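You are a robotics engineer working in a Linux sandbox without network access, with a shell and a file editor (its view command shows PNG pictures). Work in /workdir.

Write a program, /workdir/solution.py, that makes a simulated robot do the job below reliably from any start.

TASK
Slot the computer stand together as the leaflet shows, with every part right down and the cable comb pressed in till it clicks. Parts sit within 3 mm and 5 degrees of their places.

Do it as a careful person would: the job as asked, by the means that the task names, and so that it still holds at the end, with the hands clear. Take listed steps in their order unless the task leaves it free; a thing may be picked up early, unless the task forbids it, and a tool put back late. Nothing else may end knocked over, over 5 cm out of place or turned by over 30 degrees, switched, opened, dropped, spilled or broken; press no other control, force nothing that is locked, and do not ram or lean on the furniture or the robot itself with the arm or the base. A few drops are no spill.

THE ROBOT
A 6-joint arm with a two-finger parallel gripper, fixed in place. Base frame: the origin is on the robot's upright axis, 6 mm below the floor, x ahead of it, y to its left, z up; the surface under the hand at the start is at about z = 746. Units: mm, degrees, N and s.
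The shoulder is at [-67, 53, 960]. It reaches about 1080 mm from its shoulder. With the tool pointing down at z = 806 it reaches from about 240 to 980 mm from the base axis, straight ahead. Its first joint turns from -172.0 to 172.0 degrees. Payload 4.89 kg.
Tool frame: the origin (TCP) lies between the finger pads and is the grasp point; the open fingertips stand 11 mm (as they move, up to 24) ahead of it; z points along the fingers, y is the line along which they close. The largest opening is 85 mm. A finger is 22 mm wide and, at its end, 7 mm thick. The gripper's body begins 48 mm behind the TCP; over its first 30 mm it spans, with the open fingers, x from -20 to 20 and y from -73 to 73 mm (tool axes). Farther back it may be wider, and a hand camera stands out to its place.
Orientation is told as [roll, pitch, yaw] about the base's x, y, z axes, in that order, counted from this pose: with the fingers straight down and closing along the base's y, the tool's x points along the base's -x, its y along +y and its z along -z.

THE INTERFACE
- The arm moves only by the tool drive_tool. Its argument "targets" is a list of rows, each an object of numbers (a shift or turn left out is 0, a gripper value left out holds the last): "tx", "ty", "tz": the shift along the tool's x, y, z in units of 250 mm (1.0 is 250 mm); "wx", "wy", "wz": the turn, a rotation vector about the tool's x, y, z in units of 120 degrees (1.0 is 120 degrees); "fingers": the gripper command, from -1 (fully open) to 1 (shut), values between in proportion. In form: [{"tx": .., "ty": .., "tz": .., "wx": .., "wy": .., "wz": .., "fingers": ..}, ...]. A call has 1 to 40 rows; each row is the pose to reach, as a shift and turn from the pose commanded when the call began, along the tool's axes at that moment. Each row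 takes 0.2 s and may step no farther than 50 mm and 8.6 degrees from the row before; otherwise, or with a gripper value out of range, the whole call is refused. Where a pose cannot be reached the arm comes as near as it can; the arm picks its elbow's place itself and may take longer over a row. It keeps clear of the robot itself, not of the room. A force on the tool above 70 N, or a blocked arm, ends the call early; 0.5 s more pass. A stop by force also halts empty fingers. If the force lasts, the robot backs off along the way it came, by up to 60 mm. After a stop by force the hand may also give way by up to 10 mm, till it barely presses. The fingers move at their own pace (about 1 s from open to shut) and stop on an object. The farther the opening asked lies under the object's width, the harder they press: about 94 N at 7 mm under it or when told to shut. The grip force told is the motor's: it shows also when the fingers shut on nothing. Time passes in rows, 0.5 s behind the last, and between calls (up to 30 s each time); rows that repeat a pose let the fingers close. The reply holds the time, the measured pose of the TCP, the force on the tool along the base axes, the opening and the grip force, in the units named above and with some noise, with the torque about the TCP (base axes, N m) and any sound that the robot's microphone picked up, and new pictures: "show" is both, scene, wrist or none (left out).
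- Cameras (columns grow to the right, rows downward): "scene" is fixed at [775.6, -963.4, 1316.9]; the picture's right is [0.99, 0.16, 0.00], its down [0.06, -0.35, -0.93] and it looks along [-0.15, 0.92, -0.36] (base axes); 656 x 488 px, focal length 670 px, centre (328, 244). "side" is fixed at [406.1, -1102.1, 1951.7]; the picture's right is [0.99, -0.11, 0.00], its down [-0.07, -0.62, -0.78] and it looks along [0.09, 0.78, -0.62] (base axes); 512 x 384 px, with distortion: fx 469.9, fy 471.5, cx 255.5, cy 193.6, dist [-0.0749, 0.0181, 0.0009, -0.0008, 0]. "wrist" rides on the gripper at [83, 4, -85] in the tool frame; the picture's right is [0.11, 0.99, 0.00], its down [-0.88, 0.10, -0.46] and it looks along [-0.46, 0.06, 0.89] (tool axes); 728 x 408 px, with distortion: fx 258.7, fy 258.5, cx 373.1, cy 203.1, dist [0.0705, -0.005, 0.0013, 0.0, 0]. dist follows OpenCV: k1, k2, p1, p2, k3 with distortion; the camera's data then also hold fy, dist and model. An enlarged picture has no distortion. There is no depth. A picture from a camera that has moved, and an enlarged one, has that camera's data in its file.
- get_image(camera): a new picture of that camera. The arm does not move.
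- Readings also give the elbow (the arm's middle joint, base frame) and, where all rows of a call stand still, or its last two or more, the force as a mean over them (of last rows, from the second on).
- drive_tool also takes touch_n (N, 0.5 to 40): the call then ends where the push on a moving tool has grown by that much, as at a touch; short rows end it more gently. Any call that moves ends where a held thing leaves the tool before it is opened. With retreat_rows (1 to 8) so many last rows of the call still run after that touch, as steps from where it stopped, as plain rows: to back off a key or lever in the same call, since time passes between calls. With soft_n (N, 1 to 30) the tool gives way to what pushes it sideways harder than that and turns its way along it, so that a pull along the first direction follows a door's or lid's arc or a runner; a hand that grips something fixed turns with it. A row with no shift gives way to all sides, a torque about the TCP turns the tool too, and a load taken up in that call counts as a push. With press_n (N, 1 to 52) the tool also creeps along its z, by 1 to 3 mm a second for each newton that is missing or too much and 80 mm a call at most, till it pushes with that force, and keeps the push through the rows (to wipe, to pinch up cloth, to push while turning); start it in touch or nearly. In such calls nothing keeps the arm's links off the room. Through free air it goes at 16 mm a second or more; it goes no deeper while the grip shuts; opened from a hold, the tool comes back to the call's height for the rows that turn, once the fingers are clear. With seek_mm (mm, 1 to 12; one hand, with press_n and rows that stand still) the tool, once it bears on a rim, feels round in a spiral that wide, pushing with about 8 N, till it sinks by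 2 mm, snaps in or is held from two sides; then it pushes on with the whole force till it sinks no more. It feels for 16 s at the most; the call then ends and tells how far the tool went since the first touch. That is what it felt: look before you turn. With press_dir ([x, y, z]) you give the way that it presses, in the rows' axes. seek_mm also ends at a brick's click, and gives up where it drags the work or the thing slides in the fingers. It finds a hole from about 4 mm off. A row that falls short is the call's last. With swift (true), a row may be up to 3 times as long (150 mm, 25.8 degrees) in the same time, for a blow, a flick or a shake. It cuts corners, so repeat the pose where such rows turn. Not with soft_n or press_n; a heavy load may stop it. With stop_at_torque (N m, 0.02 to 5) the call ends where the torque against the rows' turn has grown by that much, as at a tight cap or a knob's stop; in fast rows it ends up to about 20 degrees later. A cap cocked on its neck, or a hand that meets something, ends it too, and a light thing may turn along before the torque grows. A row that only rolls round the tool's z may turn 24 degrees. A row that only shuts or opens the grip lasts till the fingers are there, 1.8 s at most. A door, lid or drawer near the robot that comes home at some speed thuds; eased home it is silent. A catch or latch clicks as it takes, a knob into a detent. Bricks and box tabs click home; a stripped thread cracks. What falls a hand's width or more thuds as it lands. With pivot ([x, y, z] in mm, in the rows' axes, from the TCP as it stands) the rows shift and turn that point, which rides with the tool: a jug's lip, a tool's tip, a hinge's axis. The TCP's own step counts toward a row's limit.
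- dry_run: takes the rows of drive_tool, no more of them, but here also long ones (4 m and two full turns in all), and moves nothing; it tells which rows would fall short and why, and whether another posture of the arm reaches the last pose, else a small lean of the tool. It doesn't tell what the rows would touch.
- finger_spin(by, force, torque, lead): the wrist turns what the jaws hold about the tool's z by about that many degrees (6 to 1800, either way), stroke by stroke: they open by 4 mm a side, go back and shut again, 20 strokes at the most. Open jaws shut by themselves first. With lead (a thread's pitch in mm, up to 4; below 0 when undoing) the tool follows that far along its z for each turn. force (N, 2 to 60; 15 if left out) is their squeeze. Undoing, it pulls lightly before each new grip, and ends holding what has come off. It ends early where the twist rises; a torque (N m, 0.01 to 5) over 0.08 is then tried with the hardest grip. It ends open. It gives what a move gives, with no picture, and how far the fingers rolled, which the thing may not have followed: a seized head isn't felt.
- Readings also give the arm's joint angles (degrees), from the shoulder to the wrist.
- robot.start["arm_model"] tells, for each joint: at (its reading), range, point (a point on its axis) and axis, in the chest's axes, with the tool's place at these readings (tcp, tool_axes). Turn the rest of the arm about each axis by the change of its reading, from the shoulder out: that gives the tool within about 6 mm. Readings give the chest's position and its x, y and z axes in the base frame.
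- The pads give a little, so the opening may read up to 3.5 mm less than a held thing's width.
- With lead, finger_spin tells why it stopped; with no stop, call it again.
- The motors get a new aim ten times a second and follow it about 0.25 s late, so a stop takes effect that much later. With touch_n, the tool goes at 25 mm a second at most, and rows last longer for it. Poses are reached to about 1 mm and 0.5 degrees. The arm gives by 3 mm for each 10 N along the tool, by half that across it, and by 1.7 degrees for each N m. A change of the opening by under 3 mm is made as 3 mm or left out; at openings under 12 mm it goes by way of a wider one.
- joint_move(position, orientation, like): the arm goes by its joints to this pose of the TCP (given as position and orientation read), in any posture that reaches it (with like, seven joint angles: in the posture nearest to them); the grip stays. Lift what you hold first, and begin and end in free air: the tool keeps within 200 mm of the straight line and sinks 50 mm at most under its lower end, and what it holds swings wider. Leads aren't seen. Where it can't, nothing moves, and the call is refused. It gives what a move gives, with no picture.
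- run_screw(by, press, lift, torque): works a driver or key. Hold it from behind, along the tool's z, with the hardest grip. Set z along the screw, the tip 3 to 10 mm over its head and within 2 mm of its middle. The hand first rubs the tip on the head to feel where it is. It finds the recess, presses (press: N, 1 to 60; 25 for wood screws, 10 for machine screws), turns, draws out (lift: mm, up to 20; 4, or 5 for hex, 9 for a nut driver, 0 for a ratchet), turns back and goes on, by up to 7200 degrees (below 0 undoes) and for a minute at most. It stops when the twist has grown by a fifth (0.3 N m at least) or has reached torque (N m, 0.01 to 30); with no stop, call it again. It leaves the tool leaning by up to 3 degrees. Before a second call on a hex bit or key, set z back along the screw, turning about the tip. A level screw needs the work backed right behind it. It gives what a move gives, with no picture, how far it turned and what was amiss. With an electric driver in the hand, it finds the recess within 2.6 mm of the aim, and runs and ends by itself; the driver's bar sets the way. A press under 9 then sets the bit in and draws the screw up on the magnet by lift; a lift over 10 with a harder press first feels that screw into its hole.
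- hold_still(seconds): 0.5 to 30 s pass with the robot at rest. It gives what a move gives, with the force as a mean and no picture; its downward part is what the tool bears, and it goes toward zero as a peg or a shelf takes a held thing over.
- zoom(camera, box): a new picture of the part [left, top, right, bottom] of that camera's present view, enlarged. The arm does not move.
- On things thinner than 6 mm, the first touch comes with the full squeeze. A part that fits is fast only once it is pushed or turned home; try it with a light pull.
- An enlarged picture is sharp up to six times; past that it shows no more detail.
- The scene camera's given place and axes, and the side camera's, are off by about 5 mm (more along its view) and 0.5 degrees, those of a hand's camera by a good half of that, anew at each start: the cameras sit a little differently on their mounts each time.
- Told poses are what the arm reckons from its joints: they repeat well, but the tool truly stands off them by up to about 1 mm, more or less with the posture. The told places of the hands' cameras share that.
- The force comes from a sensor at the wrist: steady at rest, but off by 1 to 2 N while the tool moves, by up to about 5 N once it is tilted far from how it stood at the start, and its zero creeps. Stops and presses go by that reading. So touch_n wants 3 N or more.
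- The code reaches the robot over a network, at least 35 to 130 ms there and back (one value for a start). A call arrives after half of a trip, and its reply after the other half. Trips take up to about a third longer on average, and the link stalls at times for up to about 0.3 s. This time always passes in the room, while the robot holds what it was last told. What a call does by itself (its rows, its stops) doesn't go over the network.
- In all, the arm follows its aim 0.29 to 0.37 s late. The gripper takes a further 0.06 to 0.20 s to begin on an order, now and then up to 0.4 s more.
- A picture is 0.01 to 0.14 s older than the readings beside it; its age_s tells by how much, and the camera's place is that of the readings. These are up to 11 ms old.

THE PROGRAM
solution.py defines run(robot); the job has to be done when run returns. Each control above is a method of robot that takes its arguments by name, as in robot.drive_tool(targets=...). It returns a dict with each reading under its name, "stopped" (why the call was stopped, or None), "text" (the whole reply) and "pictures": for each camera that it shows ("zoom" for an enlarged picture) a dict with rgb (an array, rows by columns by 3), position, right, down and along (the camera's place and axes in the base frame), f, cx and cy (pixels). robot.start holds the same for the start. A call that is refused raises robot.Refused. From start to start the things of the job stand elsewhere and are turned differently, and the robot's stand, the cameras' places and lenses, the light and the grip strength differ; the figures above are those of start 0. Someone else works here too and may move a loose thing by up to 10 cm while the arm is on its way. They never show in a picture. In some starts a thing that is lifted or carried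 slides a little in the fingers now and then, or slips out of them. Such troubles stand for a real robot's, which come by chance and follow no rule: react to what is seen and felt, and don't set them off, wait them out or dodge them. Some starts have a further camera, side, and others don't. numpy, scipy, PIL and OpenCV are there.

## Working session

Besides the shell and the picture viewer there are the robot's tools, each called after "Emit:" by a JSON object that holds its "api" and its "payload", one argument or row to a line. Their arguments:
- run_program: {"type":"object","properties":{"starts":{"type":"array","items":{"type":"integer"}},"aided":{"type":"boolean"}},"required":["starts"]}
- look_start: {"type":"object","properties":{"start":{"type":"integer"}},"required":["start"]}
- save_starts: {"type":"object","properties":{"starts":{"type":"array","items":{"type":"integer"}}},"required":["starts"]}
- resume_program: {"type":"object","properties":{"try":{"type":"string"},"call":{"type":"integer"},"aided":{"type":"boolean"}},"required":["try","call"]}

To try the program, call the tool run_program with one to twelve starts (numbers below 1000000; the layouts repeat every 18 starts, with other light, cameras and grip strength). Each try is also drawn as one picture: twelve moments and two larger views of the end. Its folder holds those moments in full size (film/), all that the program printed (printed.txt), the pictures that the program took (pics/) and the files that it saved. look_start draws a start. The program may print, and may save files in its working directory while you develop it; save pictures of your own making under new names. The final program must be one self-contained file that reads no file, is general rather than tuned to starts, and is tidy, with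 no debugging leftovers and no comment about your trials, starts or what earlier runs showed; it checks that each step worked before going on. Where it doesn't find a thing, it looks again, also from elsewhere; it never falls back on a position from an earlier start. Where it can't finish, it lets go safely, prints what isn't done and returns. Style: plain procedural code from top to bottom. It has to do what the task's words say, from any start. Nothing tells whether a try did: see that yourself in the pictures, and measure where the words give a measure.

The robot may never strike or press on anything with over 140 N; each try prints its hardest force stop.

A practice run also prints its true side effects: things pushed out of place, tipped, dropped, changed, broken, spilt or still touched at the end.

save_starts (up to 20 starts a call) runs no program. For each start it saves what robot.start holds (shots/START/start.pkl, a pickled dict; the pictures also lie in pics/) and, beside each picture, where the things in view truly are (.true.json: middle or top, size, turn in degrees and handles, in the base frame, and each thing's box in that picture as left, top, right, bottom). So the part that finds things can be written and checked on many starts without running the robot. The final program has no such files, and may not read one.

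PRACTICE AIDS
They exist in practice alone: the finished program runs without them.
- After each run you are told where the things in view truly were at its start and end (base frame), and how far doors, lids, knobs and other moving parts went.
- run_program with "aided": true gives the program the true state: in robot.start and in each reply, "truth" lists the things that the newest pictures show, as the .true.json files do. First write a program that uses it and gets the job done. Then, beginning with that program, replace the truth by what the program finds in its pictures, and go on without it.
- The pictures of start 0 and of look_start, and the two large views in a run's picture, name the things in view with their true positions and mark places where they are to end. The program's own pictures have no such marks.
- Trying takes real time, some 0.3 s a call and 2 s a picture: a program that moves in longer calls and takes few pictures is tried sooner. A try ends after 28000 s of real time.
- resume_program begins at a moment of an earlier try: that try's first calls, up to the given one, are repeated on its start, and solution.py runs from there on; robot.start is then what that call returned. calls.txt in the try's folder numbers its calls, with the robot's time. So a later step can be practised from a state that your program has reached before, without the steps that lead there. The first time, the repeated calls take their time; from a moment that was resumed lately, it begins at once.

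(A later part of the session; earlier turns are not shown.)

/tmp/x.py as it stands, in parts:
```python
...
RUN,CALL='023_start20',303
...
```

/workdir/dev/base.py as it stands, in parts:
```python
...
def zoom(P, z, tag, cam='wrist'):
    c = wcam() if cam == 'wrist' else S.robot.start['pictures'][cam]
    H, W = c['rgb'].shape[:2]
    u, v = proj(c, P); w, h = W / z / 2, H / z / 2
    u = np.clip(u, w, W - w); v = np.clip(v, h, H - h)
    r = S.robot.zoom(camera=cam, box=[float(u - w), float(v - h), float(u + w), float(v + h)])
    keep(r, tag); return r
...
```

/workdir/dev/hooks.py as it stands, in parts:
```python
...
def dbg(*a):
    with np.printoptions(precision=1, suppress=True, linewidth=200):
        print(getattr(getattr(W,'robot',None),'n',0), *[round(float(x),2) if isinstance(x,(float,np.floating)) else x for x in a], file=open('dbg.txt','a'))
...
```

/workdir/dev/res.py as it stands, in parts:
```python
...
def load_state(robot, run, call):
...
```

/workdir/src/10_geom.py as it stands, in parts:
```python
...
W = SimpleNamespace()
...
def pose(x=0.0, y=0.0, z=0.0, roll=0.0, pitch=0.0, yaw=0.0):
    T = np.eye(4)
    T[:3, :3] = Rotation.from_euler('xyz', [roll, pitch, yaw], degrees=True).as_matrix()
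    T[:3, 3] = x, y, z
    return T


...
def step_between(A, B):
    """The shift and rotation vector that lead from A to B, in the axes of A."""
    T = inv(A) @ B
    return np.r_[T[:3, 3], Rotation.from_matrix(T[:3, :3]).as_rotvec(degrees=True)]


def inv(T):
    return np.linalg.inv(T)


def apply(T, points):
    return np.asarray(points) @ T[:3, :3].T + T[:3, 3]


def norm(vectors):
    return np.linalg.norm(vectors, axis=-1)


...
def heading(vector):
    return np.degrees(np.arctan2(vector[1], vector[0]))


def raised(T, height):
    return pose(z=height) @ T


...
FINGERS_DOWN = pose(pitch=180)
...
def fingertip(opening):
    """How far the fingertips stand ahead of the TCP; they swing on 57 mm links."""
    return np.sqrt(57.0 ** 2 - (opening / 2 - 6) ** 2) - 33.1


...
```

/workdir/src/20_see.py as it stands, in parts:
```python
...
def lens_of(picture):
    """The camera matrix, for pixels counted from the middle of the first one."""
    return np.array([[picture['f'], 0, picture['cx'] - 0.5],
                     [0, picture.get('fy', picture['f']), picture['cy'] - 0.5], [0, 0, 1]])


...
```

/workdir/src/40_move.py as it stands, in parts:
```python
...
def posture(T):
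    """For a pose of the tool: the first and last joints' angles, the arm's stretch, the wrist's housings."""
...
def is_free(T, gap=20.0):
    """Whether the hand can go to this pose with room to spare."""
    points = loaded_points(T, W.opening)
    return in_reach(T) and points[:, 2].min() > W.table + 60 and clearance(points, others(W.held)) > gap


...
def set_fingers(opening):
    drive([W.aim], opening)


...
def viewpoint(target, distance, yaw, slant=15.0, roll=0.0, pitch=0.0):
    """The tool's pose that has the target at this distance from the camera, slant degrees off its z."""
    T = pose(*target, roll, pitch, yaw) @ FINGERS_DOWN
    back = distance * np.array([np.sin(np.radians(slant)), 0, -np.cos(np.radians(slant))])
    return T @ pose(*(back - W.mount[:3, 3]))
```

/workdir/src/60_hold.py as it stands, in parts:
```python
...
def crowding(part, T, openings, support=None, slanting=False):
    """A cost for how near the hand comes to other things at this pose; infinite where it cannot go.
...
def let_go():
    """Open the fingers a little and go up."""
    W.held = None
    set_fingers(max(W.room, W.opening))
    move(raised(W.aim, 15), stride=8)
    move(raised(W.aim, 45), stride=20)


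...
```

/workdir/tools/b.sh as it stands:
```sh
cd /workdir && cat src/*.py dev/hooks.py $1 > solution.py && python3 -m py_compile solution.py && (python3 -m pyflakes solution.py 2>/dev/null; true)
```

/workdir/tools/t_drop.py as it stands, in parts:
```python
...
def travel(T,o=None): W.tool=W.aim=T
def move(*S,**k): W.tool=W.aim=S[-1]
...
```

```bash
cd /workdir && awk '$1>=150 && $1<=370' runs/038_start102/dbg.txt | cut -c1-190; head -4 runs/038_start102/dbg.txt | cut -c1-250
```

```text
152     fit_foot -> True foot(579,300,754 l0 s0.00 m0.80 h0.84 e0.73)
152   offset_of cheek(502,246,809 l0 s0.00 m0.82 h0.00 e0.66) -> [-0.1  0.4  0.1  0.2 -0.  -0.2]
152 install second cheek -> cheek(502,246,809 l0 s0.00 m0.82 h0.00 e0.66)
158     measure rail(790,100,764 l1 s0.00 m0.90 h0.03 e0.75) -> True
158   plan rail(790,100,764 l1 s0.00 m0.90 h0.03 e0.75) -> grasp at <-45,0,8.9> w20 o36 tw0 #0
161     still_there rail(790,100,764 l1 s0.00 m0.95 h0.00 e0.93) -> True
167     still_there rail(790,100,764 l1 s0.00 m0.93 h0.08 e0.91) -> True
172       fit_foot -> True foot(579,300,754 l0 s0.00 m0.90 h0.47 e0.85)
174       measure_grip rail(579,300,879 l0 s0.00 m0.92 h0.08 e0.91) [-44.5   0.1   8.3]
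174       refit cheek(656,354,809 l0 s0.00 m0.00 h0.00 e0.00)
174       refit cheek(502,246,809 l0 s0.00 m0.82 h0.00 e0.74)
176     feel_down -> 4.9
181     push <543,274,848.7> 42 -> True height 0.3
192     fit_foot -> True foot(579,300,753 l0 s0.00 m0.90 h0.78 e0.44)
192   offset_of rail(580,300,829 l0 s0.00 m0.92 h0.08 e0.91) -> [ 0.3 -0.1  0.2  0.   0.  -0.1]
192 install middle rail -> rail(580,300,829 l0 s0.00 m0.92 h0.08 e0.91) 3s
198     measure rail(741,174,765 l0 s0.00 m0.96 h0.93 e0.90) -> True
198   plan rail(741,174,765 l0 s0.00 m0.96 h0.93 e0.90) -> grasp at <45,-0,8.9> w20 o36 tw0 #1
201     still_there rail(741,174,765 l0 s0.00 m0.95 h0.87 e0.93) -> True
207     still_there rail(741,174,765 l1 s0.00 m0.92 h0.85 e0.90) -> True
213       fit_foot -> True foot(579,300,754 l0 s0.00 m0.87 h0.74 e0.78)
215       measure_grip rail(618,245,855 l0 s0.00 m0.90 h0.85 e0.90) [44.7  0.   9. ]
215       refit cheek(657,354,809 l0 s0.00 m0.55 h0.00 e0.75)
215       refit cheek(503,247,809 l1 s0.00 m0.86 h0.00 e0.78)
217     feel_down -> 10.0
223     push <582,219,826.3> 42 -> True height 0.3
234     fit_foot -> True foot(579,300,754 l0 s0.00 m0.76 h0.72 e0.74)
234   offset_of rail(616,244,806 l0 s0.00 m0.90 h0.85 e0.90) -> [ 2.2  0.4  0.2 -0.   0.  -0. ]
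234     plan rail(616,244,806 l0 s0.00 m0.90 h0.85 e0.90) -> grasp at <45,-0,8.9> w20 o36 tw0 #0
244     push <581,220,826.4> 42 -> True height -0.2
247   straighten rail(616,244,806 l0 s0.00 m0.90 h0.85 e0.90)
255     fit_foot -> True foot(579,300,754 l0 s0.00 m0.76 h0.89 e0.63)
255   offset_of rail(616,244,806 l0 s0.00 m0.90 h0.85 e0.90) -> [ 2.5  0.2  0.7 -0.   0.1  0. ]
255     plan rail(616,244,806 l0 s0.00 m0.90 h0.85 e0.90) -> grasp at <45,-0,8.9> w20 o36 tw0 #0
266     push <581,220,826.3> 42 -> True height 0.3
269   straighten rail(616,244,806 l0 s0.00 m0.90 h0.85 e0.90)
277     fit_foot -> True foot(579,300,753 l0 s0.00 m0.75 h0.93 e0.63)
277   offset_of rail(616,244,805 l0 s0.00 m0.90 h0.85 e0.90) -> [ 2.2  0.3  0.1  0.   0.  -0. ]
277 install front rail -> rail(616,244,805 l0 s0.00 m0.90 h0.85 e0.90) 6s
283     measure rail(821,62,765 l0 s0.00 m0.96 h0.91 e0.89) -> True
283   plan rail(821,62,765 l0 s0.00 m0.96 h0.91 e0.89) -> grasp at <-45,0,8.9> w20 o36 tw0 #0
286     still_there rail(822,62,765 l0 s0.00 m0.95 h0.90 e0.91) -> True
292     still_there rail(821,62,765 l0 s0.00 m0.91 h0.83 e0.87) -> True
298       fit_foot -> True foot(579,300,754 l0 s0.00 m0.79 h0.84 e0.76)
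300       measure_grip rail(540,355,901 l0 s0.00 m0.90 h0.83 e0.87) [-44.6   0.2   8.6]
300       refit cheek(657,354,809 l1 s0.00 m0.64 h0.00 e0.66)
300       refit cheek(503,246,809 l1 s0.00 m0.31 h0.00 e0.35)
302     feel_down -> 8.0
308     push <505,330,872.0> 42 -> True height -1.0
319     fit_foot -> True foot(579,300,754 l0 s0.00 m0.73 h0.87 e0.69)
319   offset_of rail(542,356,859 l0 s0.00 m0.90 h0.83 e0.87) -> [ 1.5 -0.1  7.8 -0.  -0.1  0.1]
326     push <605,401,887.0> 42 -> False height 8.0
334     push <475,310,887.0> 42 -> False height 8.2
335   press_on rail(542,356,859 l0 s0.00 m0.90 h0.83 e0.87)
343     fit_foot -> True foot(579,300,754 l0 s0.00 m0.68 h0.88 e0.65)
343   offset_of rail(541,356,860 l0 s0.00 m0.90 h0.83 e0.87) -> [ 1.5 -0.   8.2 -0.  -0.1  0.1]
343     plan rail(541,356,860 l0 s0.00 m0.90 h0.83 e0.87) -> grasp at <-45,0,8.9> w20 o36 tw0 #0
357     push <504,330,872.5> 42 -> True height -1.5
360   straighten rail(541,356,860 l0 s0.00 m0.90 h0.83 e0.87)
368     fit_foot -> True foot(579,300,754 l0 s0.00 m0.73 h0.85 e0.76)
368   offset_of rail(541,356,859 l0 s0.00 m0.90 h0.83 e0.87) -> [ 1.  -0.   7.7  0.  -0.   0. ]
6 find_foot [foot(581,301,749 l0 s0.00 m0.76 h0.76 e0.75) leaflet(815,555,872 l0 s0.70 m0.69 h0.00 e0.78)] s0.995 5s
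25 calibrate foot(579,300,753 l0 s0.00 m0.92 h0.89 e0.86) s0.991 [ 0.8 -1.3 -4.1 -0.1 -0.1 -0.1]
45   likeliest rack -> [rack(410,565,753 l0 s0.81 m0.77 h0.00 e0.77) rack(427,-6,753 l0 s0.58 m0.56 h0.00 e0.54) rack(399,21,752 l0 s0.59 m0.53 h0.00 e0.69) rack(461,-49,751 l0 s0.54 m0.39 h0.00 e0.37)] 3s
45   likeliest cheek -> [cheek(379,578,809 l0 s0.75 m0.74 h0.00 e0.73) cheek(333,598,808 l0 s0.71 m0.71 h0.00 e0.71)] 4s
```

```bash
cd /workdir && cat tools/mv.sh; sh tools/mv.sh runs/038_start102 172 186; echo; sh tools/mv.sh runs/038_start102 212 250; echo;  sh tools/mv.sh runs/038_start102 298 315
```

```text
awk -v a=$2 -v b=$3 '$1>=a && $1<=b' /workdir/runs/$1/moves.txt | sed -E "s/ \{\}//; s/(F \[[^]]*\]) \[[^]]*\]/\1/; s/the force on the tool changed.*/touch/; s/, /,/g; s/\['|'\]//g; s/^([0-9]+) [0-9.]+/\1/" | cut -c1-${4:-230}

awk: fatal: cannot open file `/workdir/runs/runs/038_start102/moves.txt' for reading: No such file or directory
awk: fatal: cannot open file `/workdir/runs/runs/038_start102/moves.txt' for reading: No such file or directory
awk: fatal: cannot open file `/workdir/runs/runs/038_start102/moves.txt' for reading: No such file or directory
```

```bash
cd /workdir && sh tools/mv.sh 038_start102 172 186; echo; sh tools/mv.sh 038_start102 212 250; echo;  sh tools/mv.sh 038_start102 298 315
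```

```text
175 feel_down 3 [542.3,274.5,877.0] [-0.1,0.0,35.0] F [-0.2,-0.2,-1.1] w 19.7 30.7 j7 -19.3 []
176 feel_down 12 {'touch_n': 8} [542.9,274.4,853.6] [-0.1,-0.1,35.1] F [0.1,-0.2,-2.6] w 19.7 30.9 j7 -19.4 ["stopped in row 12: touch
177 insert 1 [542.8,274.3,853.7] [-0.1,-0.2,35.1] F [0.2,-0.5,-3.1] w 19.7 30.3 j7 -19.4 []
178 push 2 [542.3,274.4,850.0] [-0.1,-0.2,35.0] F [-1.9,-1.5,2.0] w 19.7 31.2 j7 -19.4 []
179 push 2 [542.8,274.8,849.0] [0.1,-0.1,35.0] F [-3.8,-0.3,11.1] w 19.7 31.2 j7 -19.4 []
180 push 2 [542.8,274.9,849.0] [0.0,-0.1,35.0] F [-2.5,-1.3,20.7] w 19.7 30.7 j7 -19.3 []
181 push 3 [542.8,274.9,849.0] [0.0,-0.2,35.0] F [-0.3,-0.7,-1.0] w 19.7 31.1 j7 -19.3 []
182 let_go 1 [542.8,274.9,849.0] [0.0,-0.2,35.0] F [-0.1,-0.5,0.0] w 36.0 0.0 j7 -19.3 []
183 let_go 2 [542.8,274.7,863.5] [0.0,-0.2,35.0] F [-0.2,-0.4,-0.6] w 36.0 0.0 j7 -19.3 []
184 let_go 3 [542.7,274.7,908.5] [0.0,-0.2,35.0] F [-0.1,-0.5,-0.6] w 36.0 0.1 j7 -19.3 []
185 offset_of 11 [601.2,378.3,971.9] [0.0,-0.2,35.0] F [-0.3,-0.9,-0.4] w 50.0 0.0 j7 -11.8 []

216 feel_down 3 [581.4,219.6,854.3] [0.1,0.0,34.9] F [0.0,-0.6,-0.8] w 19.7 30.9 j7 -25.8 []
217 feel_down 12 {'touch_n': 8} [580.4,218.4,836.3] [0.1,0.0,34.9] F [-2.0,-3.3,-0.4] w 19.7 31.0 j7 -25.8 ["stopped in row 10: touch
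218 insert 1 [580.4,218.4,836.3] [0.0,0.0,34.9] F [-1.8,-3.4,-0.6] w 19.7 31.1 j7 -25.8 []
219 push 2 [580.0,218.1,835.0] [-0.1,-0.4,34.9] F [-4.9,-4.4,7.1] w 19.7 30.9 j7 -25.9 []
220 push 2 [580.0,218.2,829.7] [0.0,0.0,35.1] F [-4.8,-2.2,6.1] w 19.7 30.9 j7 -26.1 []
221 push 2 [579.6,218.1,826.7] [-0.1,0.4,35.0] F [-5.1,-2.4,10.6] w 19.7 30.3 j7 -25.9 []
222 push 2 [579.5,218.0,826.4] [0.0,0.1,35.1] F [-5.8,-2.1,22.1] w 19.7 30.4 j7 -26.0 []
223 push 3 [579.6,218.2,826.6] [-0.1,0.2,35.1] F [-5.8,-5.2,2.2] w 19.7 30.9 j7 -26.0 []
224 let_go 1 [579.5,218.1,826.5] [-0.1,0.1,35.1] F [-0.2,-0.6,0.1] w 35.4 0.1 j7 -26.0 []
225 let_go 2 [581.0,219.4,841.9] [-0.1,0.1,35.1] F [-0.1,-0.3,-0.7] w 35.7 0.0 j7 -25.9 []
226 let_go 3 [581.4,219.7,886.6] [-0.1,0.1,35.1] F [0.3,0.0,-0.3] w 35.7 0.0 j7 -25.9 []
227 offset_of 11 [637.7,321.9,949.1] [-0.1,0.1,35.1] F [0.0,-0.3,-0.2] w 50.3 0.1 j7 -17.6 []
231 offset_of 10 [695.2,240.0,949.3] [-0.1,0.1,35.1] F [-0.5,0.2,0.0] w 50.3 0.1 j7 -25.7 []
235 straighten 11 [579.2,217.9,872.2] [-0.1,0.1,35.1] F [0.3,-0.2,0.2] w 35.7 0.0 j7 -26.0 []
236 close_on 3 [579.2,217.8,857.8] [-0.1,0.1,35.1] F [0.0,-0.4,0.1] w 35.4 0.1 j7 -26.0 []
237 close_on 9 {'touch_n': 5} [579.0,217.9,826.4] [-0.1,0.1,35.1] F [0.0,-0.5,0.2] w 35.4 0.0 j7 -26.0 []
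238 close_on 1 [578.9,217.9,826.4] [-0.1,0.1,35.1] F [0.0,-0.1,0.4] w 35.4 0.2 j7 -26.0 []
239 close_on 1 [578.9,217.8,826.4] [-0.1,0.1,35.1] F [0.0,-0.3,0.2] w 19.7 30.6 j7 -26.0 []
240 straighten 2 [578.9,217.8,826.3] [-0.1,0.1,35.1] F [-3.4,-1.1,13.5] w 19.7 30.7 j7 -26.0 []
241 straighten 3 [579.1,217.9,826.2] [-0.1,0.4,35.1] F [-10.5,-6.3,14.0] w 19.7 31.3 j7 -26.0 []
242 straighten 1 [579.1,217.9,826.2] [-0.1,0.4,35.1] F [-7.5,-5.1,14.3] w 19.7 30.5 j7 -25.9 []
243 push 2 [579.1,217.9,826.2] [-0.2,0.3,35.1] F [-7.6,-4.8,24.7] w 19.7 30.6 j7 -25.9 []
244 push 3 [579.1,217.9,826.2] [-0.2,0.4,35.1] F [-5.6,-4.8,4.1] w 19.7 31.0 j7 -25.9 []
245 let_go 1 [579.0,217.9,826.2] [-0.2,0.4,35.1] F [0.0,-0.4,0.2] w 35.4 0.0 j7 -25.9 []
246 let_go 2 [580.6,219.4,840.3] [0.1,-0.3,35.1] F [0.1,-0.5,-0.6] w 35.7 0.0 j7 -26.0 []
247 let_go 3 [580.7,219.6,885.6] [0.1,-0.3,35.1] F [0.4,-0.5,-0.7] w 35.7 0.1 j7 -26.0 []
248 offset_of 11 [637.6,321.2,948.7] [0.0,-0.1,35.0] F [-0.3,-0.6,-0.4] w 50.3 0.0 j7 -17.6 []

301 feel_down 3 [504.7,329.6,900.1] [-0.1,-0.3,35.2] F [0.2,-0.1,-0.9] w 20.1 30.5 j7 -12.6 []
302 feel_down 12 {'touch_n': 8} [505.0,330.3,880.0] [-0.1,-0.5,35.2] F [-0.4,-0.1,1.0] w 19.7 30.7 j7 -12.6 ["stopped in row 11: touch
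303 insert 1 [505.0,330.3,880.1] [-0.1,-0.5,35.2] F [-0.9,-0.1,0.6] w 19.7 31.8 j7 -12.6 []
304 push 2 [505.0,330.3,880.0] [0.0,-0.5,35.2] F [-3.1,-1.4,12.2] w 19.7 30.8 j7 -12.6 []
305 push 2 [505.0,330.3,880.0] [-0.1,-0.6,35.2] F [-2.8,-1.7,23.9] w 19.7 30.4 j7 -12.6 []
306 push 2 [505.0,330.6,877.7] [0.0,-0.8,35.2] F [-3.5,1.0,28.5] w 19.7 30.8 j7 -12.7 []
307 push 2 [505.2,330.4,871.0] [0.0,-1.0,35.2] F [-0.8,1.9,22.4] w 19.7 30.9 j7 -12.7 []
308 push 3 [505.1,330.3,871.0] [0.0,-0.9,35.3] F [0.5,2.2,1.6] w 19.7 30.7 j7 -12.8 []
309 let_go 1 [504.5,329.5,870.2] [-0.2,-0.1,34.9] F [-0.1,-0.2,0.1] w 36.4 0.1 j7 -12.3 []
310 let_go 2 [504.6,329.3,885.2] [-0.2,-0.1,34.9] F [-0.1,-0.2,-0.8] w 36.4 0.0 j7 -12.3 []
311 let_go 3 [505.0,329.2,930.4] [-0.2,-0.1,34.9] F [0.2,-0.3,-0.3] w 36.4 0.1 j7 -12.3 []
312 offset_of 11 [563.3,433.3,994.0] [-0.1,-0.1,34.9] F [-0.5,-0.7,-0.6] w 50.3 0.1 j7 -5.7 []
```

View /workdir/runs/038_start102/film.png

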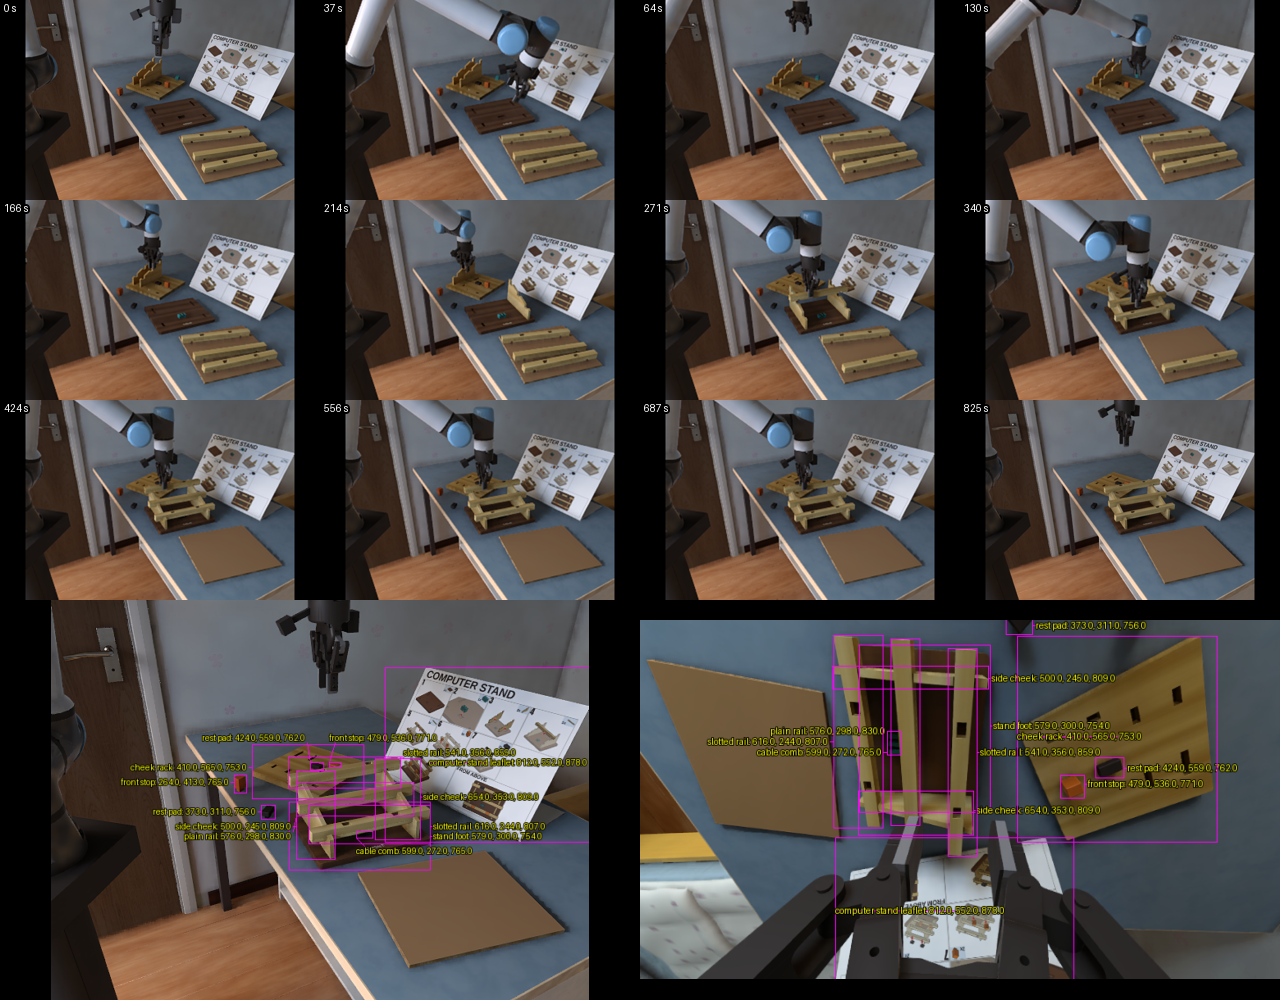

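```bash
cd /workdir && cat tools/r.sh dev/res.py; cat dev/exp.py | head -30; cat shots/0/pics/*wrist*.true.json | head -c 700; cat tools/tl.py
```

```text
# r.sh RUN CALL expfile : build a resume experiment
cd /workdir && (cat dev/res.py; echo "RUN,CALL='$1',$2"; cat ${3:-dev/exp.py}) > /tmp/x.py && sh tools/b.sh /tmp/x.py


# ======== development: go on from a logged moment
def load_state(robot, run, call):
    now=robot.start; f=open(f'/workdir/runs/{run}/log.pkl','rb'); robot.start=pickle.load(f); begin(robot); S=[]; first=None
    def put(e):
        s=e['state']; W.scale,W.table,W.camera_error,W.grip=s['scale'],s['table'],dict(s['err']),s['grip']; W.things=[thing_at(k,T) for k,T,f in s['things']]
        W.foot=W.things[0]; W.aim,W.spots,W.sounds,W.zone=s['aim'],np.array(s['spots']),s['sounds'],s['zone']; W.held=None if s['held'] is None else W.things[s['held']]
        for t,(k,T,f) in zip(W.things,s['things']): vars(t).update(f); t.base=None if f['base'] is None else W.things[f['base']]
    while True:
        e=pickle.load(f)
        if e['tag'].startswith('take_stock'):
            W.tool,W.opening=e['tool'],e['opening']; S.append(make_view(dict(e['pic'],rgb=cv2.imdecode(e['pic']['rgb'],1)),'wrist'))
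        elif S and not first:
            first=1; put(e); W.survey=S; W.board=ConvexHull(np.concatenate([to_room(t,t.shape.points)[:,:2] for t in loose_parts('rail')])).equations
            for view in S: view.rgb[silhouette(view, [thing for thing in W.things if thing.kind in HOLDS])] = 255, 0, 255
        if e['n']>=call: break
    put(e); take_readings(now); W.tare=W.force
def tru(*names):
    wide_view(); dbg([(t['name'][:7],t['centre'],t['yaw'],t['tilt']) for t in W.robot.truth if any(n in t['name'] for n in names)])
def _run(robot):
    load_state(robot, RUN, CALL)
    install('middle rail','rail',W.foot,rail_seat(0))
{"time_s": 0.0, "things": [{"name": "stand foot", "centre": [674.0, 251.0, 755.0], "size": [263.0, 211.0, 18.0], "yaw": -63.0, "tilt": 0, "foot_top_z": [746.0, 764.0], "box": [90, 297, 265, 379]}, {"name": "side cheek", "centre": [429.0, 586.0, 813.0], "size": [9.0, 194.0, 124.0], "yaw": -52.0, "tilt": 0, "foot_top_z": [751.0, 875.0], "box": [303, 229, 371, 351]}, {"name": "side cheek", "centre": [461.0, 545.0, 813.0], "size": [9.0, 194.0, 124.0], "yaw": -52.0, "tilt": 0, "foot_top_z": [751.0, 875.0], "box": [277, 241, 349, 362]}, {"name": "slotted rail", "centre": [827.0, 33.0, 767.0], "size": [274.0, 21.0, 25.0], "yaw": -140.0, "tilt": 0, "foot_top_z": [754.0, 780.0], "box": [108, 401, 119import sys,pickle,numpy as np
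f=open('/workdir/runs/'+sys.argv[1]+'/log.pkl','rb'); pickle.load(f); last={}
while True:
    try: e=pickle.load(f)
    except EOFError: break
    for t in e['truth'] or []:
        if any(k in t['name'] for k in sys.argv[2:]):
            L=last.setdefault(t['name'],[]); c=np.array(t['centre'])
            if not any(np.linalg.norm(c-x)<2.5 for x in L[-3:]): L.append(c); print(e['n'],e['tag'][-30:],t['name'],t['centre'],t['yaw'],t['tilt'])
```

```bash
cd /workdir && cat > dev/exp.py <<'E'
def tru(tag=''):
    W.robot.get_image(camera='scene'); T={}
    f=[t for t in W.robot.truth if t['name']=='stand foot'][0]; F=pose(*f['centre'],yaw=heading(W.foot.T[:3,0]))
    dbg(tag,'foot',f['centre'],f['yaw'],*[f"{t['name'][:7]}{apply(inv(F),t['centre']).round(1)}t{t['tilt']}" for t in W.robot.truth if ('cheek' in t['name'] or 'rail' in t['name']) and norm(np.array(t['centre'])-f['centre'])<150],
        'tool',(inv(W.foot.T)@W.tool)[:3,3],'F',(W.force-W.tare)@W.foot.T[:3,:3])
def _run(robot):
    load_state(robot, RUN, CALL)
    W.aim=W.tool
    tru('start')
    for k in range(11):
        move(raised(W.aim,-2.5),raised(W.aim,-2.5),stride=3); tru(k)
E
sh tools/r.sh 038_start102 215
```

```text
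(no output)
```

Emit:
{"api": "resume_program", "payload": {
  "try": "038_start102",
  "call": 216,
  "aided": true
}}

```text
start 102: the program ran to its end; ended at 329 s after 23 calls; force stops 0; side effects: rs rail2 is still touched; picture: runs/039_start102/film.png
truly, at the start (base frame, mm): stand foot middle [579.0, 300.0, 754.0], turned 35.0 degrees; side cheek middle [333.0, 598.0, 808.0], turned -23.0 degrees; side cheek middle [378.0, 578.0, 808.0], turned -23.0 degrees; slotted rail middle [821.0, 62.0, 765.0], turned -151.0 degrees; plain rail middle [790.0, 100.0, 765.0], turned 26.0 degrees; slotted rail middle [741.0, 174.0, 765.0], turned 24.0 degrees; front stop middle [264.0, 413.0, 765.0], turned -115.0 degrees; front stop middle [479.0, 536.0, 771.0], turned 157.0 degrees; rest pad middle [373.0, 311.0, 756.0], turned 85.0 degrees; rest pad middle [424.0, 559.0, 762.0], turned 157.0 degrees; cable comb middle [513.0, 645.0, 771.0], turned 85.0 degrees; rail board middle [781.0, 123.0, 749.0], turned -61.0 degrees
truly, at the end (base frame, mm): stand foot middle [579.0, 300.0, 754.0], turned 35.0 degrees; side cheek middle [500.0, 245.0, 809.0], turned 35.0 degrees; side cheek middle [654.0, 353.0, 809.0], turned 35.0 degrees; slotted rail middle [821.0, 62.0, 765.0], turned -151.0 degrees; plain rail middle [576.0, 298.0, 829.0], turned 35.0 degrees; slotted rail middle [616.0, 244.0, 810.0], turned 35.0 degrees; front stop middle [264.0, 413.0, 765.0], turned -115.0 degrees; front stop middle [479.0, 536.0, 771.0], turned 157.0 degrees; rest pad middle [373.0, 311.0, 756.0], turned 85.0 degrees; rest pad middle [424.0, 559.0, 762.0], turned 157.0 degrees; cable comb middle [599.0, 272.0, 765.0], turned 35.0 degrees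; rail board middle [781.0, 123.0, 749.0], turned -61.0 degrees; cheek rack middle [410.0, 565.0, 753.0], turned -23.0 degrees; computer stand leaflet middle [812.0, 552.0, 878.0], turned -38.0 degrees
```

```bash
cd /workdir && cat runs/039*/dbg.txt | cut -c1-260
```

```text
1 start foot [579.0, 300.0, 754.0] 35.0 side ch[-94.   0.  55.]t1 side ch[94.6  0.8 55. ]t1 plain r[ 0.6  0.8 75. ]t0 slotted[  0.3 -67.4  79. ]t0 tool [-44.9 -67.5  92.5] F [0. 0. 0.]
3 0 foot [579.0, 300.0, 754.0] 35.0 side ch[-94.   0.  55.]t1 side ch[94.6  0.8 55. ]t1 plain r[ 0.6  0.8 75. ]t0 slotted[  0.3 -67.4  77. ]t0 tool [-44.8 -67.3  90.2] F [ 0.4  0.4 -0. ]
5 1 foot [579.0, 300.0, 754.0] 35.0 side ch[-94.   0.  55.]t1 side ch[94.6  0.8 55. ]t1 plain r[ 0.6  0.8 75. ]t0 slotted[  0.3 -67.4  75. ]t0 tool [-45.1 -67.2  87.6] F [-0.1 -0.1  0.5]
7 2 foot [579.0, 300.0, 754.0] 35.0 side ch[-94.   0.  55.]t1 side ch[94.6  0.8 55. ]t1 plain r[ 0.6  0.8 75. ]t0 slotted[  0.3 -67.4  72. ]t0 tool [-44.8 -67.2  84.8] F [-0.   0.1  0.1]
9 3 foot [579.0, 300.0, 754.0] 35.0 side ch[-94.   0.  55.]t1 side ch[94.6  0.8 55. ]t1 plain r[ 0.6  0.8 75. ]t0 slotted[  0.3 -67.4  70. ]t0 tool [-44.7 -67.2  82.9] F [0.3 0.3 0.6]
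11 4 foot [579.0, 300.0, 754.0] 35.0 side ch[-94.   0.  55.]t1 side ch[94.6  0.8 55. ]t0 plain r[ 0.  0. 75.]t0 slotted[  0.3 -67.4  68. ]t1 tool [-44.5 -67.3  81.9] F [-0.1  0.9  4.6]
13 5 foot [579.0, 300.0, 754.0] 35.0 side ch[-94.   0.  55.]t0 side ch[93.2  0.5 55. ]t1 plain r[-0.8  0.6 74. ]t0 slotted[  0.3 -67.4  63. ]t3 tool [-44.9 -67.5  77.8] F [-0.7 -0.7  1.4]
15 6 foot [579.0, 300.0, 754.0] 35.0 side ch[-95.4  -0.2  55. ]t1 side ch[93.2  0.5 55. ]t1 plain r[-0.8  0.6 75. ]t0 slotted[ -0.5 -66.8  62. ]t2 tool [-45.7 -67.8  76.3] F [-3.7 -0.1  4.9]
17 7 foot [579.0, 300.0, 754.0] 35.0 side ch[-95.4  -0.2  55. ]t2 side ch[92.4  1.1 55. ]t2 plain r[-2.2  0.3 75. ]t0 slotted[ -1.1 -67.7  61. ]t1 tool [-46.2 -67.6  74.8] F [-7.4 -0.8  6.5]
19 8 foot [579.0, 300.0, 754.0] 35.0 side ch[-96.3   0.4  55. ]t2 side ch[91.8  0.3 55. ]t2 plain r[-2.2  0.3 75. ]t0 slotted[ -1.1 -67.7  60. ]t1 tool [-46.6 -67.6  73.3] F [-9.7  0.5 10.5]
21 9 foot [579.0, 300.0, 754.0] 35.0 side ch[-96.3   0.4  55. ]t2 side ch[91.8  0.3 55. ]t2 plain r[-2.2  0.3 75. ]t0 slotted[ -1.1 -67.7  57. ]t0 tool [-46.2 -67.5  69.5] F [-7.6  0.5  5.9]
23 10 foot [579.0, 300.0, 754.0] 35.0 side ch[-96.3   0.4  55. ]t2 side ch[91.8  0.3 55. ]t3 plain r[-3.6  0.1 75. ]t0 slotted[ -1.9 -67.1  56. ]t1 tool [-46.6 -67.3  68.6] F [-9.8  0.3 11. ]
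23 real 24.21 robot 23.73 cpu 1.03 pics 12 clock 329.2
```

```bash
cd /workdir && python3 - <<'E'
s=open('dev/res.py').read()
i=s.index('def tru(')
s=s[:i]+'''def tru(tag=''):
    W.robot.get_image(camera='scene'); T={}
    f=[t for t in W.robot.truth if t['name']=='stand foot'][0]; F=pose(*f['centre'],yaw=heading(W.foot.T[:3,0]))
    with np.printoptions(precision=1,suppress=True): dbg(tag,'foot',f['centre'][:2],f['yaw'],*[f"{t['name'][:2]}{apply(inv(F),t['centre']).round(1)}t{t['tilt']}" for t in W.robot.truth if ('side cheek' in t['name'] or t['name'].endswith('rail')) and norm(np.array(t['centre'])-f['centre'])<150],
        'tool',(inv(W.foot.T)@W.tool)[:3,3],'F',(W.force-W.tare)@W.foot.T[:3,:3],'M',10*W.torque@W.foot.T[:3,:3])
_tr=take_readings
def take_readings(r):
    W.torque=np.array(r['wrist_torque']); return _tr(r)
'''
open('dev/res.py','w').write(s)
E
cat > dev/exp.py <<'E'
def _run(robot):
    load_state(robot, RUN, CALL)
    tru('start')
    cheek=min([t for t in W.things if t.kind=='cheek'],key=lambda t:t.seat[0,3])
    C=W.foot.T@cheek.seat; lean=-3
    G=min([pose(34,0,60+fingertip(9),yaw=y)@FINGERS_DOWN for y in (0,180)],key=lambda G:abs(posture(C@G).last))
    T=C@pose(roll=lean)@G
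    dbg((inv(W.foot.T)@T)[:3,3], crowding(cheek,T,(9,25)))
    travel(raised(T,60),25); move(T,stride=4,touch_n=5); set_fingers(0); tru('shut')
    for a in (-3,-2,-1,0,1,2,3,2,1,0):
        X=raised(C@pose(roll=min(a,0))@G,-4); X[:3,:3]=(C@pose(roll=a)@G)[:3,:3]
        move(X,X); tru(f'{a} r{step_between(C,W.tool@inv(G))[3]:.1f}')
    move(C@G); W.room=25; let_go(); tru('end')
E
sh tools/r.sh 038_start102 234
```

```text
(no output)
```

Emit:
{"api": "resume_program", "payload": {
  "try": "038_start102",
  "call": 234,
  "aided": true
}}

```text
start 102: the program ran to its end; ended at 364 s after 30 calls; force stops 0; side effects: none; picture: runs/040_start102/film.png
truly, at the start (base frame, mm): stand foot middle [579.0, 300.0, 754.0], turned 35.0 degrees; side cheek middle [333.0, 598.0, 808.0], turned -23.0 degrees; side cheek middle [378.0, 578.0, 808.0], turned -23.0 degrees; slotted rail middle [821.0, 62.0, 765.0], turned -151.0 degrees; plain rail middle [790.0, 100.0, 765.0], turned 26.0 degrees; slotted rail middle [741.0, 174.0, 765.0], turned 24.0 degrees; front stop middle [264.0, 413.0, 765.0], turned -115.0 degrees; front stop middle [479.0, 536.0, 771.0], turned 157.0 degrees; rest pad middle [373.0, 311.0, 756.0], turned 85.0 degrees; rest pad middle [424.0, 559.0, 762.0], turned 157.0 degrees; cable comb middle [513.0, 645.0, 771.0], turned 85.0 degrees; rail board middle [781.0, 123.0, 749.0], turned -61.0 degrees
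truly, at the end (base frame, mm): stand foot middle [579.0, 300.0, 754.0], turned 35.0 degrees; side cheek middle [502.0, 246.0, 809.0], turned 35.0 degrees; side cheek middle [656.0, 354.0, 809.0], turned 35.0 degrees; slotted rail middle [821.0, 62.0, 765.0], turned -151.0 degrees; plain rail middle [579.0, 300.0, 828.0], turned 35.0 degrees; slotted rail middle [618.0, 245.0, 811.0], turned 35.0 degrees; front stop middle [264.0, 413.0, 765.0], turned -115.0 degrees; front stop middle [479.0, 536.0, 771.0], turned 157.0 degrees; rest pad middle [373.0, 311.0, 756.0], turned 85.0 degrees; rest pad middle [424.0, 559.0, 762.0], turned 157.0 degrees; cable comb middle [599.0, 272.0, 765.0], turned 35.0 degrees; cheek rack middle [410.0, 565.0, 753.0], turned -23.0 degrees; rail board middle [781.0, 123.0, 749.0], turned -61.0 degrees; computer stand leaflet middle [812.0, 552.0, 878.0], turned -38.0 degrees
```

```bash
cd /workdir && cat runs/040*/dbg.txt | cut -c1-260
```

```text
1 start foot [579.0, 300.0] 35.0 si[-97.7   0.1  55. ]t3 si[91.   0.9 55. ]t3 pl[-3.6  0.1 75. ]t0 sl[ -1.9 -67.1  52. ]t0 tool [  60.  -116.1  187.4] F [0. 0. 0.] M [-0.4  0.   0.2]
1 [-98.5  34.   83.8] 0.0
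5 shut foot [579.0, 300.0] 35.0 si[-96.8  -0.5  55. ]t3 si[91.   0.9 55. ]t3 pl[-3.6  0.1 75. ]t0 sl[ -1.9 -67.1  52. ]t0 tool [-99.4  34.7  84.2] F [-3.   0.3  0.3] M [ 0.6 -0.2  0.3]
7 -3 r-2.9 foot [579.0, 300.0] 35.0 si[-96.8  -0.5  55. ]t3 si[91.   0.9 55. ]t3 pl[-3.6  0.1 75. ]t0 sl[ -1.9 -67.1  52. ]t0 tool [-99.3  34.6  84.2] F [-5.2  1.8 10.8] M [1.2 1.  0.4]
9 -2 r-1.8 foot [579.0, 300.0] 35.0 si[-95.4  -0.2  55. ]t2 si[91.8  0.3 55. ]t2 pl[-2.2  0.3 75. ]t1 sl[ -1.1 -67.7  54. ]t1 tool [-97.2  34.5  84.1] F [-4.1  2.2  9.5] M [0.1 1.6 0.1]
11 -1 r-0.7 foot [579.0, 300.0] 35.0 si[-94.   0.  55.]t0 si[93.2  0.5 55. ]t1 pl[-0.8  0.6 75. ]t1 sl[ -0.5 -66.8  55. ]t2 tool [-95.5  34.4  83.9] F [-5.2  2.2 10.2] M [ 0.3  1.6 -0. ]
13 0 r0.1 foot [579.0, 300.0] 35.0 si[-94.   0.  55.]t0 si[94. -0. 55.]t1 pl[ 0.  0. 75.]t1 sl[  0.3 -67.4  57. ]t3 tool [-94.3  34.4  84. ] F [-6.1  2.3 10.1] M [0.5 1.1 0.4]
15 1 r0.8 foot [579.0, 300.0] 35.0 si[-94.   0.  55.]t0 si[94. -0. 55.]t0 pl[ 0.  0. 75.]t0 sl[  0.3 -67.4  57. ]t3 tool [-94.   34.5  83.9] F [-3.9  0.8  9.2] M [ 1.5 -2.8  0. ]
17 2 r1.3 foot [579.0, 300.0] 35.0 si[-93.2  -0.5  55. ]t1 si[94.6  0.8 55. ]t0 pl[ 0.6  0.8 75. ]t0 sl[  1.7 -67.2  57. ]t3 tool [-93.7  34.5  83.9] F [-3.6  1.2  8. ] M [ 1.9 -2.7  0.4]
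19 3 r2.3 foot [579.0, 300.0] 35.0 si[-92.7   0.3  55. ]t2 si[95.4  0.2 55. ]t1 pl[ 1.4  0.2 75. ]t0 sl[  1.7 -67.2  59. ]t4 tool [-92.   34.4  84.1] F [1.8 1.7 8.2] M [ 1.6 -3.7  0.1]
21 2 r1.7 foot [579.0, 300.0] 35.0 si[-93.2  -0.5  55. ]t1 si[94.6  0.8 55. ]t0 pl[ 1.4  0.2 75. ]t0 sl[  1.7 -67.2  58. ]t4 tool [-93.2  34.1  83.9] F [0.  1.8 8.1] M [ 1.1 -2.6  0.3]
23 1 r1.1 foot [579.0, 300.0] 35.0 si[-93.2  -0.5  55. ]t1 si[94.6  0.8 55. ]t0 pl[ 0.6  0.8 75. ]t0 sl[  1.7 -67.2  58. ]t4 tool [-93.5  34.1  83.9] F [-3.1  0.5  6.9] M [ 1.5  0.  -1.1]
25 0 r0.3 foot [579.0, 300.0] 35.0 si[-94.   0.  55.]t0 si[94. -0. 55.]t0 pl[ 0.  0. 75.]t0 sl[  0.9 -66.6  57. ]t3 tool [-94.3  34.4  83.8] F [-4.1  1.1  7.2] M [-0.5  2.3 -0.1]
30 end foot [579.0, 300.0] 35.0 si[-94.   0.  55.]t0 si[94. -0. 55.]t0 pl[ 0.  0. 74.]t0 sl[  0.3 -67.4  57. ]t3 tool [-94.3  34.3 144.7] F [-0.2  0.5 -0.5] M [ 0.5 -0.3  0.1]
30 real 33.6 robot 33.07 cpu 1.08 pics 13 clock 363.6
```

```bash
cd /workdir && cat > dev/exp.py <<'E'
def peek(tag):
    ims=[]
    for sx in (1,-1):
      P=apply(W.foot.T,np.array([sx*95,-68,50])*W.scale); h=heading(W.foot.T[:3,0])
      for yaw,slant,pitch in ((h,0,0),(h+(0 if sx>0 else 180),35,35),(h-90,35,35)):
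        T=pose(*P,yaw=yaw)@pose(pitch=pitch)@viewpoint((0,0,0),190,0,slant)
        if not is_free(T,10): dbg('not free'); ims.append(np.zeros((408,408,3),np.uint8)); continue
        travel(T,85); lens=W.robot.start['pictures']['wrist']; l=apply(inv(W.tool@W.mount@W.camera_error['wrist']),P[None])
        p=cv2.projectPoints(l,np.zeros(3),np.zeros(3),lens_of(lens),np.array(lens['dist'],float))[0][0,0]
        im=W.robot.zoom(camera='wrist',box=[p[0]-50,p[1]-28,p[0]+50,p[1]+28])['pictures']['zoom']['rgb']; im=cv2.resize(im,(728,408)); ims.append(im[:,160:568])
    cv2.imwrite(tag+'.png',np.vstack([np.hstack(ims[:3]),np.hstack(ims[3:])])[...,::-1])
def _run(robot):
    load_state(robot, RUN, CALL)
    tru('start'); peek('peek')
E
sh tools/r.sh 038_start102 234
```

```text
(no output)
```

Emit:
{"api": "resume_program", "payload": {
  "try": "038_start102",
  "call": 234,
  "aided": true
}}

```text
start 102: the program ran to its end; ended at 373 s after 17 calls; force stops 0; side effects: none; picture: runs/041_start102/film.png
truly, at the start (base frame, mm): stand foot middle [579.0, 300.0, 754.0], turned 35.0 degrees; side cheek middle [333.0, 598.0, 808.0], turned -23.0 degrees; side cheek middle [378.0, 578.0, 808.0], turned -23.0 degrees; slotted rail middle [821.0, 62.0, 765.0], turned -151.0 degrees; plain rail middle [790.0, 100.0, 765.0], turned 26.0 degrees; slotted rail middle [741.0, 174.0, 765.0], turned 24.0 degrees; front stop middle [264.0, 413.0, 765.0], turned -115.0 degrees; front stop middle [479.0, 536.0, 771.0], turned 157.0 degrees; rest pad middle [373.0, 311.0, 756.0], turned 85.0 degrees; rest pad middle [424.0, 559.0, 762.0], turned 157.0 degrees; cable comb middle [513.0, 645.0, 771.0], turned 85.0 degrees; rail board middle [781.0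, 123.0, 749.0], turned -61.0 degrees
truly, at the end (base frame, mm): stand foot middle [579.0, 300.0, 754.0], turned 35.0 degrees; side cheek middle [499.0, 244.0, 809.0], turned 35.0 degrees; side cheek middle [653.0, 353.0, 809.0], turned 35.0 degrees; slotted rail middle [821.0, 62.0, 765.0], turned -151.0 degrees; plain rail middle [576.0, 298.0, 829.0], turned 35.0 degrees; slotted rail middle [616.0, 244.0, 806.0], turned 35.0 degrees; front stop middle [264.0, 413.0, 765.0], turned -115.0 degrees; front stop middle [479.0, 536.0, 771.0], turned 157.0 degrees; rest pad middle [373.0, 311.0, 756.0], turned 85.0 degrees; rest pad middle [424.0, 559.0, 762.0], turned 157.0 degrees; cable comb middle [599.0, 272.0, 765.0], turned 35.0 degrees; rail board middle [781.0, 123.0, 749.0], turned -61.0 degrees; cheek rack middle [410.0, 565.0, 753.0], turned -23.0 degrees
```

View /workdir/runs/041_start102/peek.png

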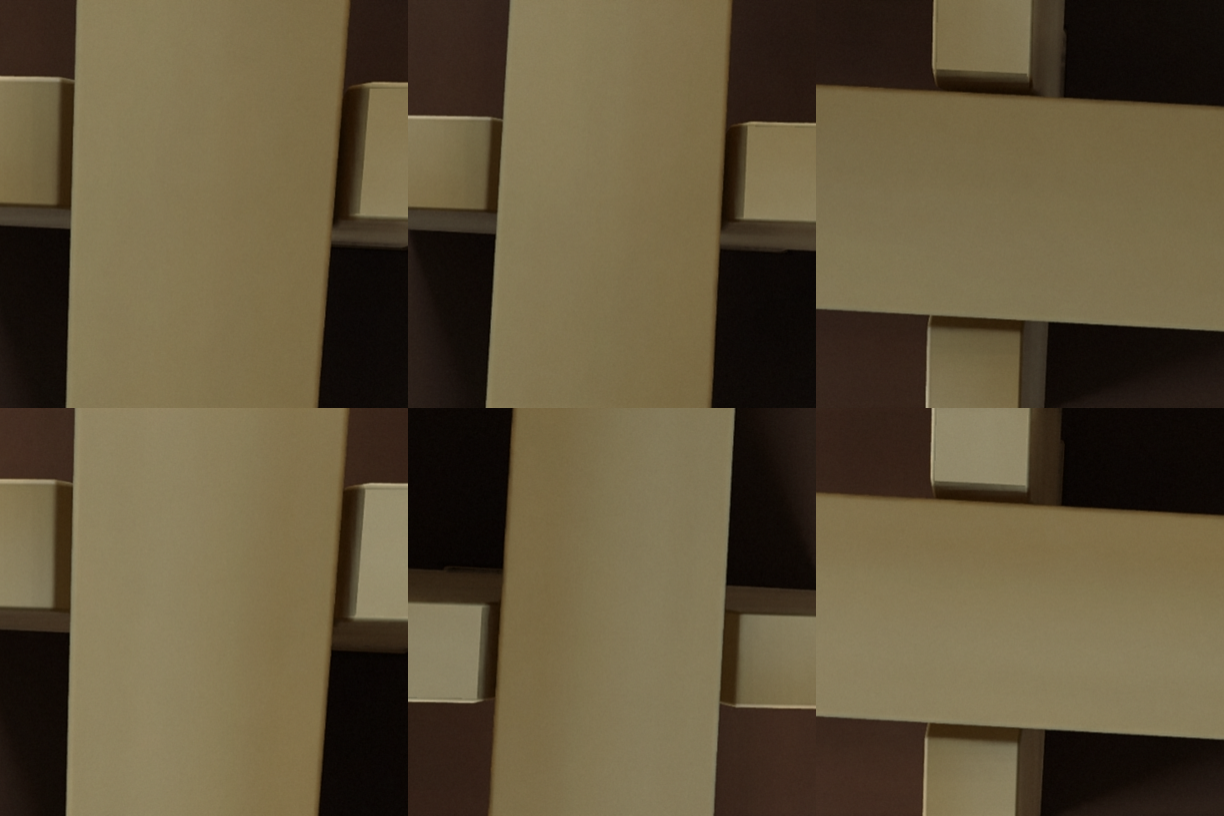

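```bash
cd /workdir && cat > dev/exp.py <<'E'
def _run(robot):
    load_state(robot, RUN, CALL)
    rail=min([t for t in W.things if t.kind=='rail' and t.base],key=lambda t:t.seat[1,3])
    C=W.foot.T@pose(*rail.seat[:3,3])
    G=min([pose(45,0,9,yaw=y)@FINGERS_DOWN for y in (0,180)],key=lambda G:abs(posture(C@G).last))
    def at(x=0,y=0,z=0,**k): return C@pose(x-2.2,y,z)@pose(95,0,-12,**k)@pose(-95,0,12)@G
    def go(tag,**k): X=at(**k); move(X,X,stride=2); tru(tag)
    def test(): go('  test',x=4,z=-3); move(at())
    travel(at(z=50),36); move(at(),stride=4,touch_n=5); set_fingers(0); tru('shut'); test()
    go('roll+',roll=3,z=-3); go('roll-',roll=-3,z=-3); move(at()); test()
    go('y+',y=3,z=-3); go('y-',y=-3,z=-3); move(at()); test()
    go('yaw+',yaw=1.5,z=-3); go('yaw-',yaw=-1.5,z=-3); move(at()); test()
    for z in (2,4,6,8): go(f'up{z}',z=z)
    go('side',z=8,x=2.2); go('down',z=-3,x=2.2); test()
    W.room=36; let_go(); tru('end')
E
sh tools/r.sh 038_start102 234
```

```text
(no output)
```

Emit:
{"api": "resume_program", "payload": {
  "try": "038_start102",
  "call": 234,
  "aided": true
}}

```text
start 102: the program ran to its end; ended at 381 s after 50 calls; force stops 0; side effects: none; picture: runs/042_start102/film.png
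truly, at the start (base frame, mm): stand foot middle [579.0, 300.0, 754.0], turned 35.0 degrees; side cheek middle [333.0, 598.0, 808.0], turned -23.0 degrees; side cheek middle [378.0, 578.0, 808.0], turned -23.0 degrees; slotted rail middle [821.0, 62.0, 765.0], turned -151.0 degrees; plain rail middle [790.0, 100.0, 765.0], turned 26.0 degrees; slotted rail middle [741.0, 174.0, 765.0], turned 24.0 degrees; front stop middle [264.0, 413.0, 765.0], turned -115.0 degrees; front stop middle [479.0, 536.0, 771.0], turned 157.0 degrees; rest pad middle [373.0, 311.0, 756.0], turned 85.0 degrees; rest pad middle [424.0, 559.0, 762.0], turned 157.0 degrees; cable comb middle [513.0, 645.0, 771.0], turned 85.0 degrees; rail board middle [781.0, 123.0, 749.0], turned -61.0 degrees
truly, at the end (base frame, mm): stand foot middle [580.0, 300.0, 754.0], turned 35.0 degrees; side cheek middle [501.0, 244.0, 809.0], turned 35.0 degrees; side cheek middle [655.0, 352.0, 809.0], turned 35.0 degrees; slotted rail middle [821.0, 62.0, 765.0], turned -151.0 degrees; plain rail middle [577.0, 298.0, 830.0], turned 35.0 degrees; slotted rail middle [617.0, 244.0, 806.0], turned 35.0 degrees; front stop middle [264.0, 413.0, 765.0], turned -115.0 degrees; front stop middle [479.0, 536.0, 771.0], turned 157.0 degrees; rest pad middle [373.0, 311.0, 756.0], turned 85.0 degrees; rest pad middle [424.0, 559.0, 762.0], turned 157.0 degrees; cable comb middle [600.0, 271.0, 765.0], turned 35.0 degrees; rail board middle [781.0, 123.0, 749.0], turned -61.0 degrees; computer stand leaflet middle [812.0, 552.0, 878.0], turned -38.0 degrees; cheek rack middle [410.0, 565.0, 753.0], turned -23.0 degrees
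```

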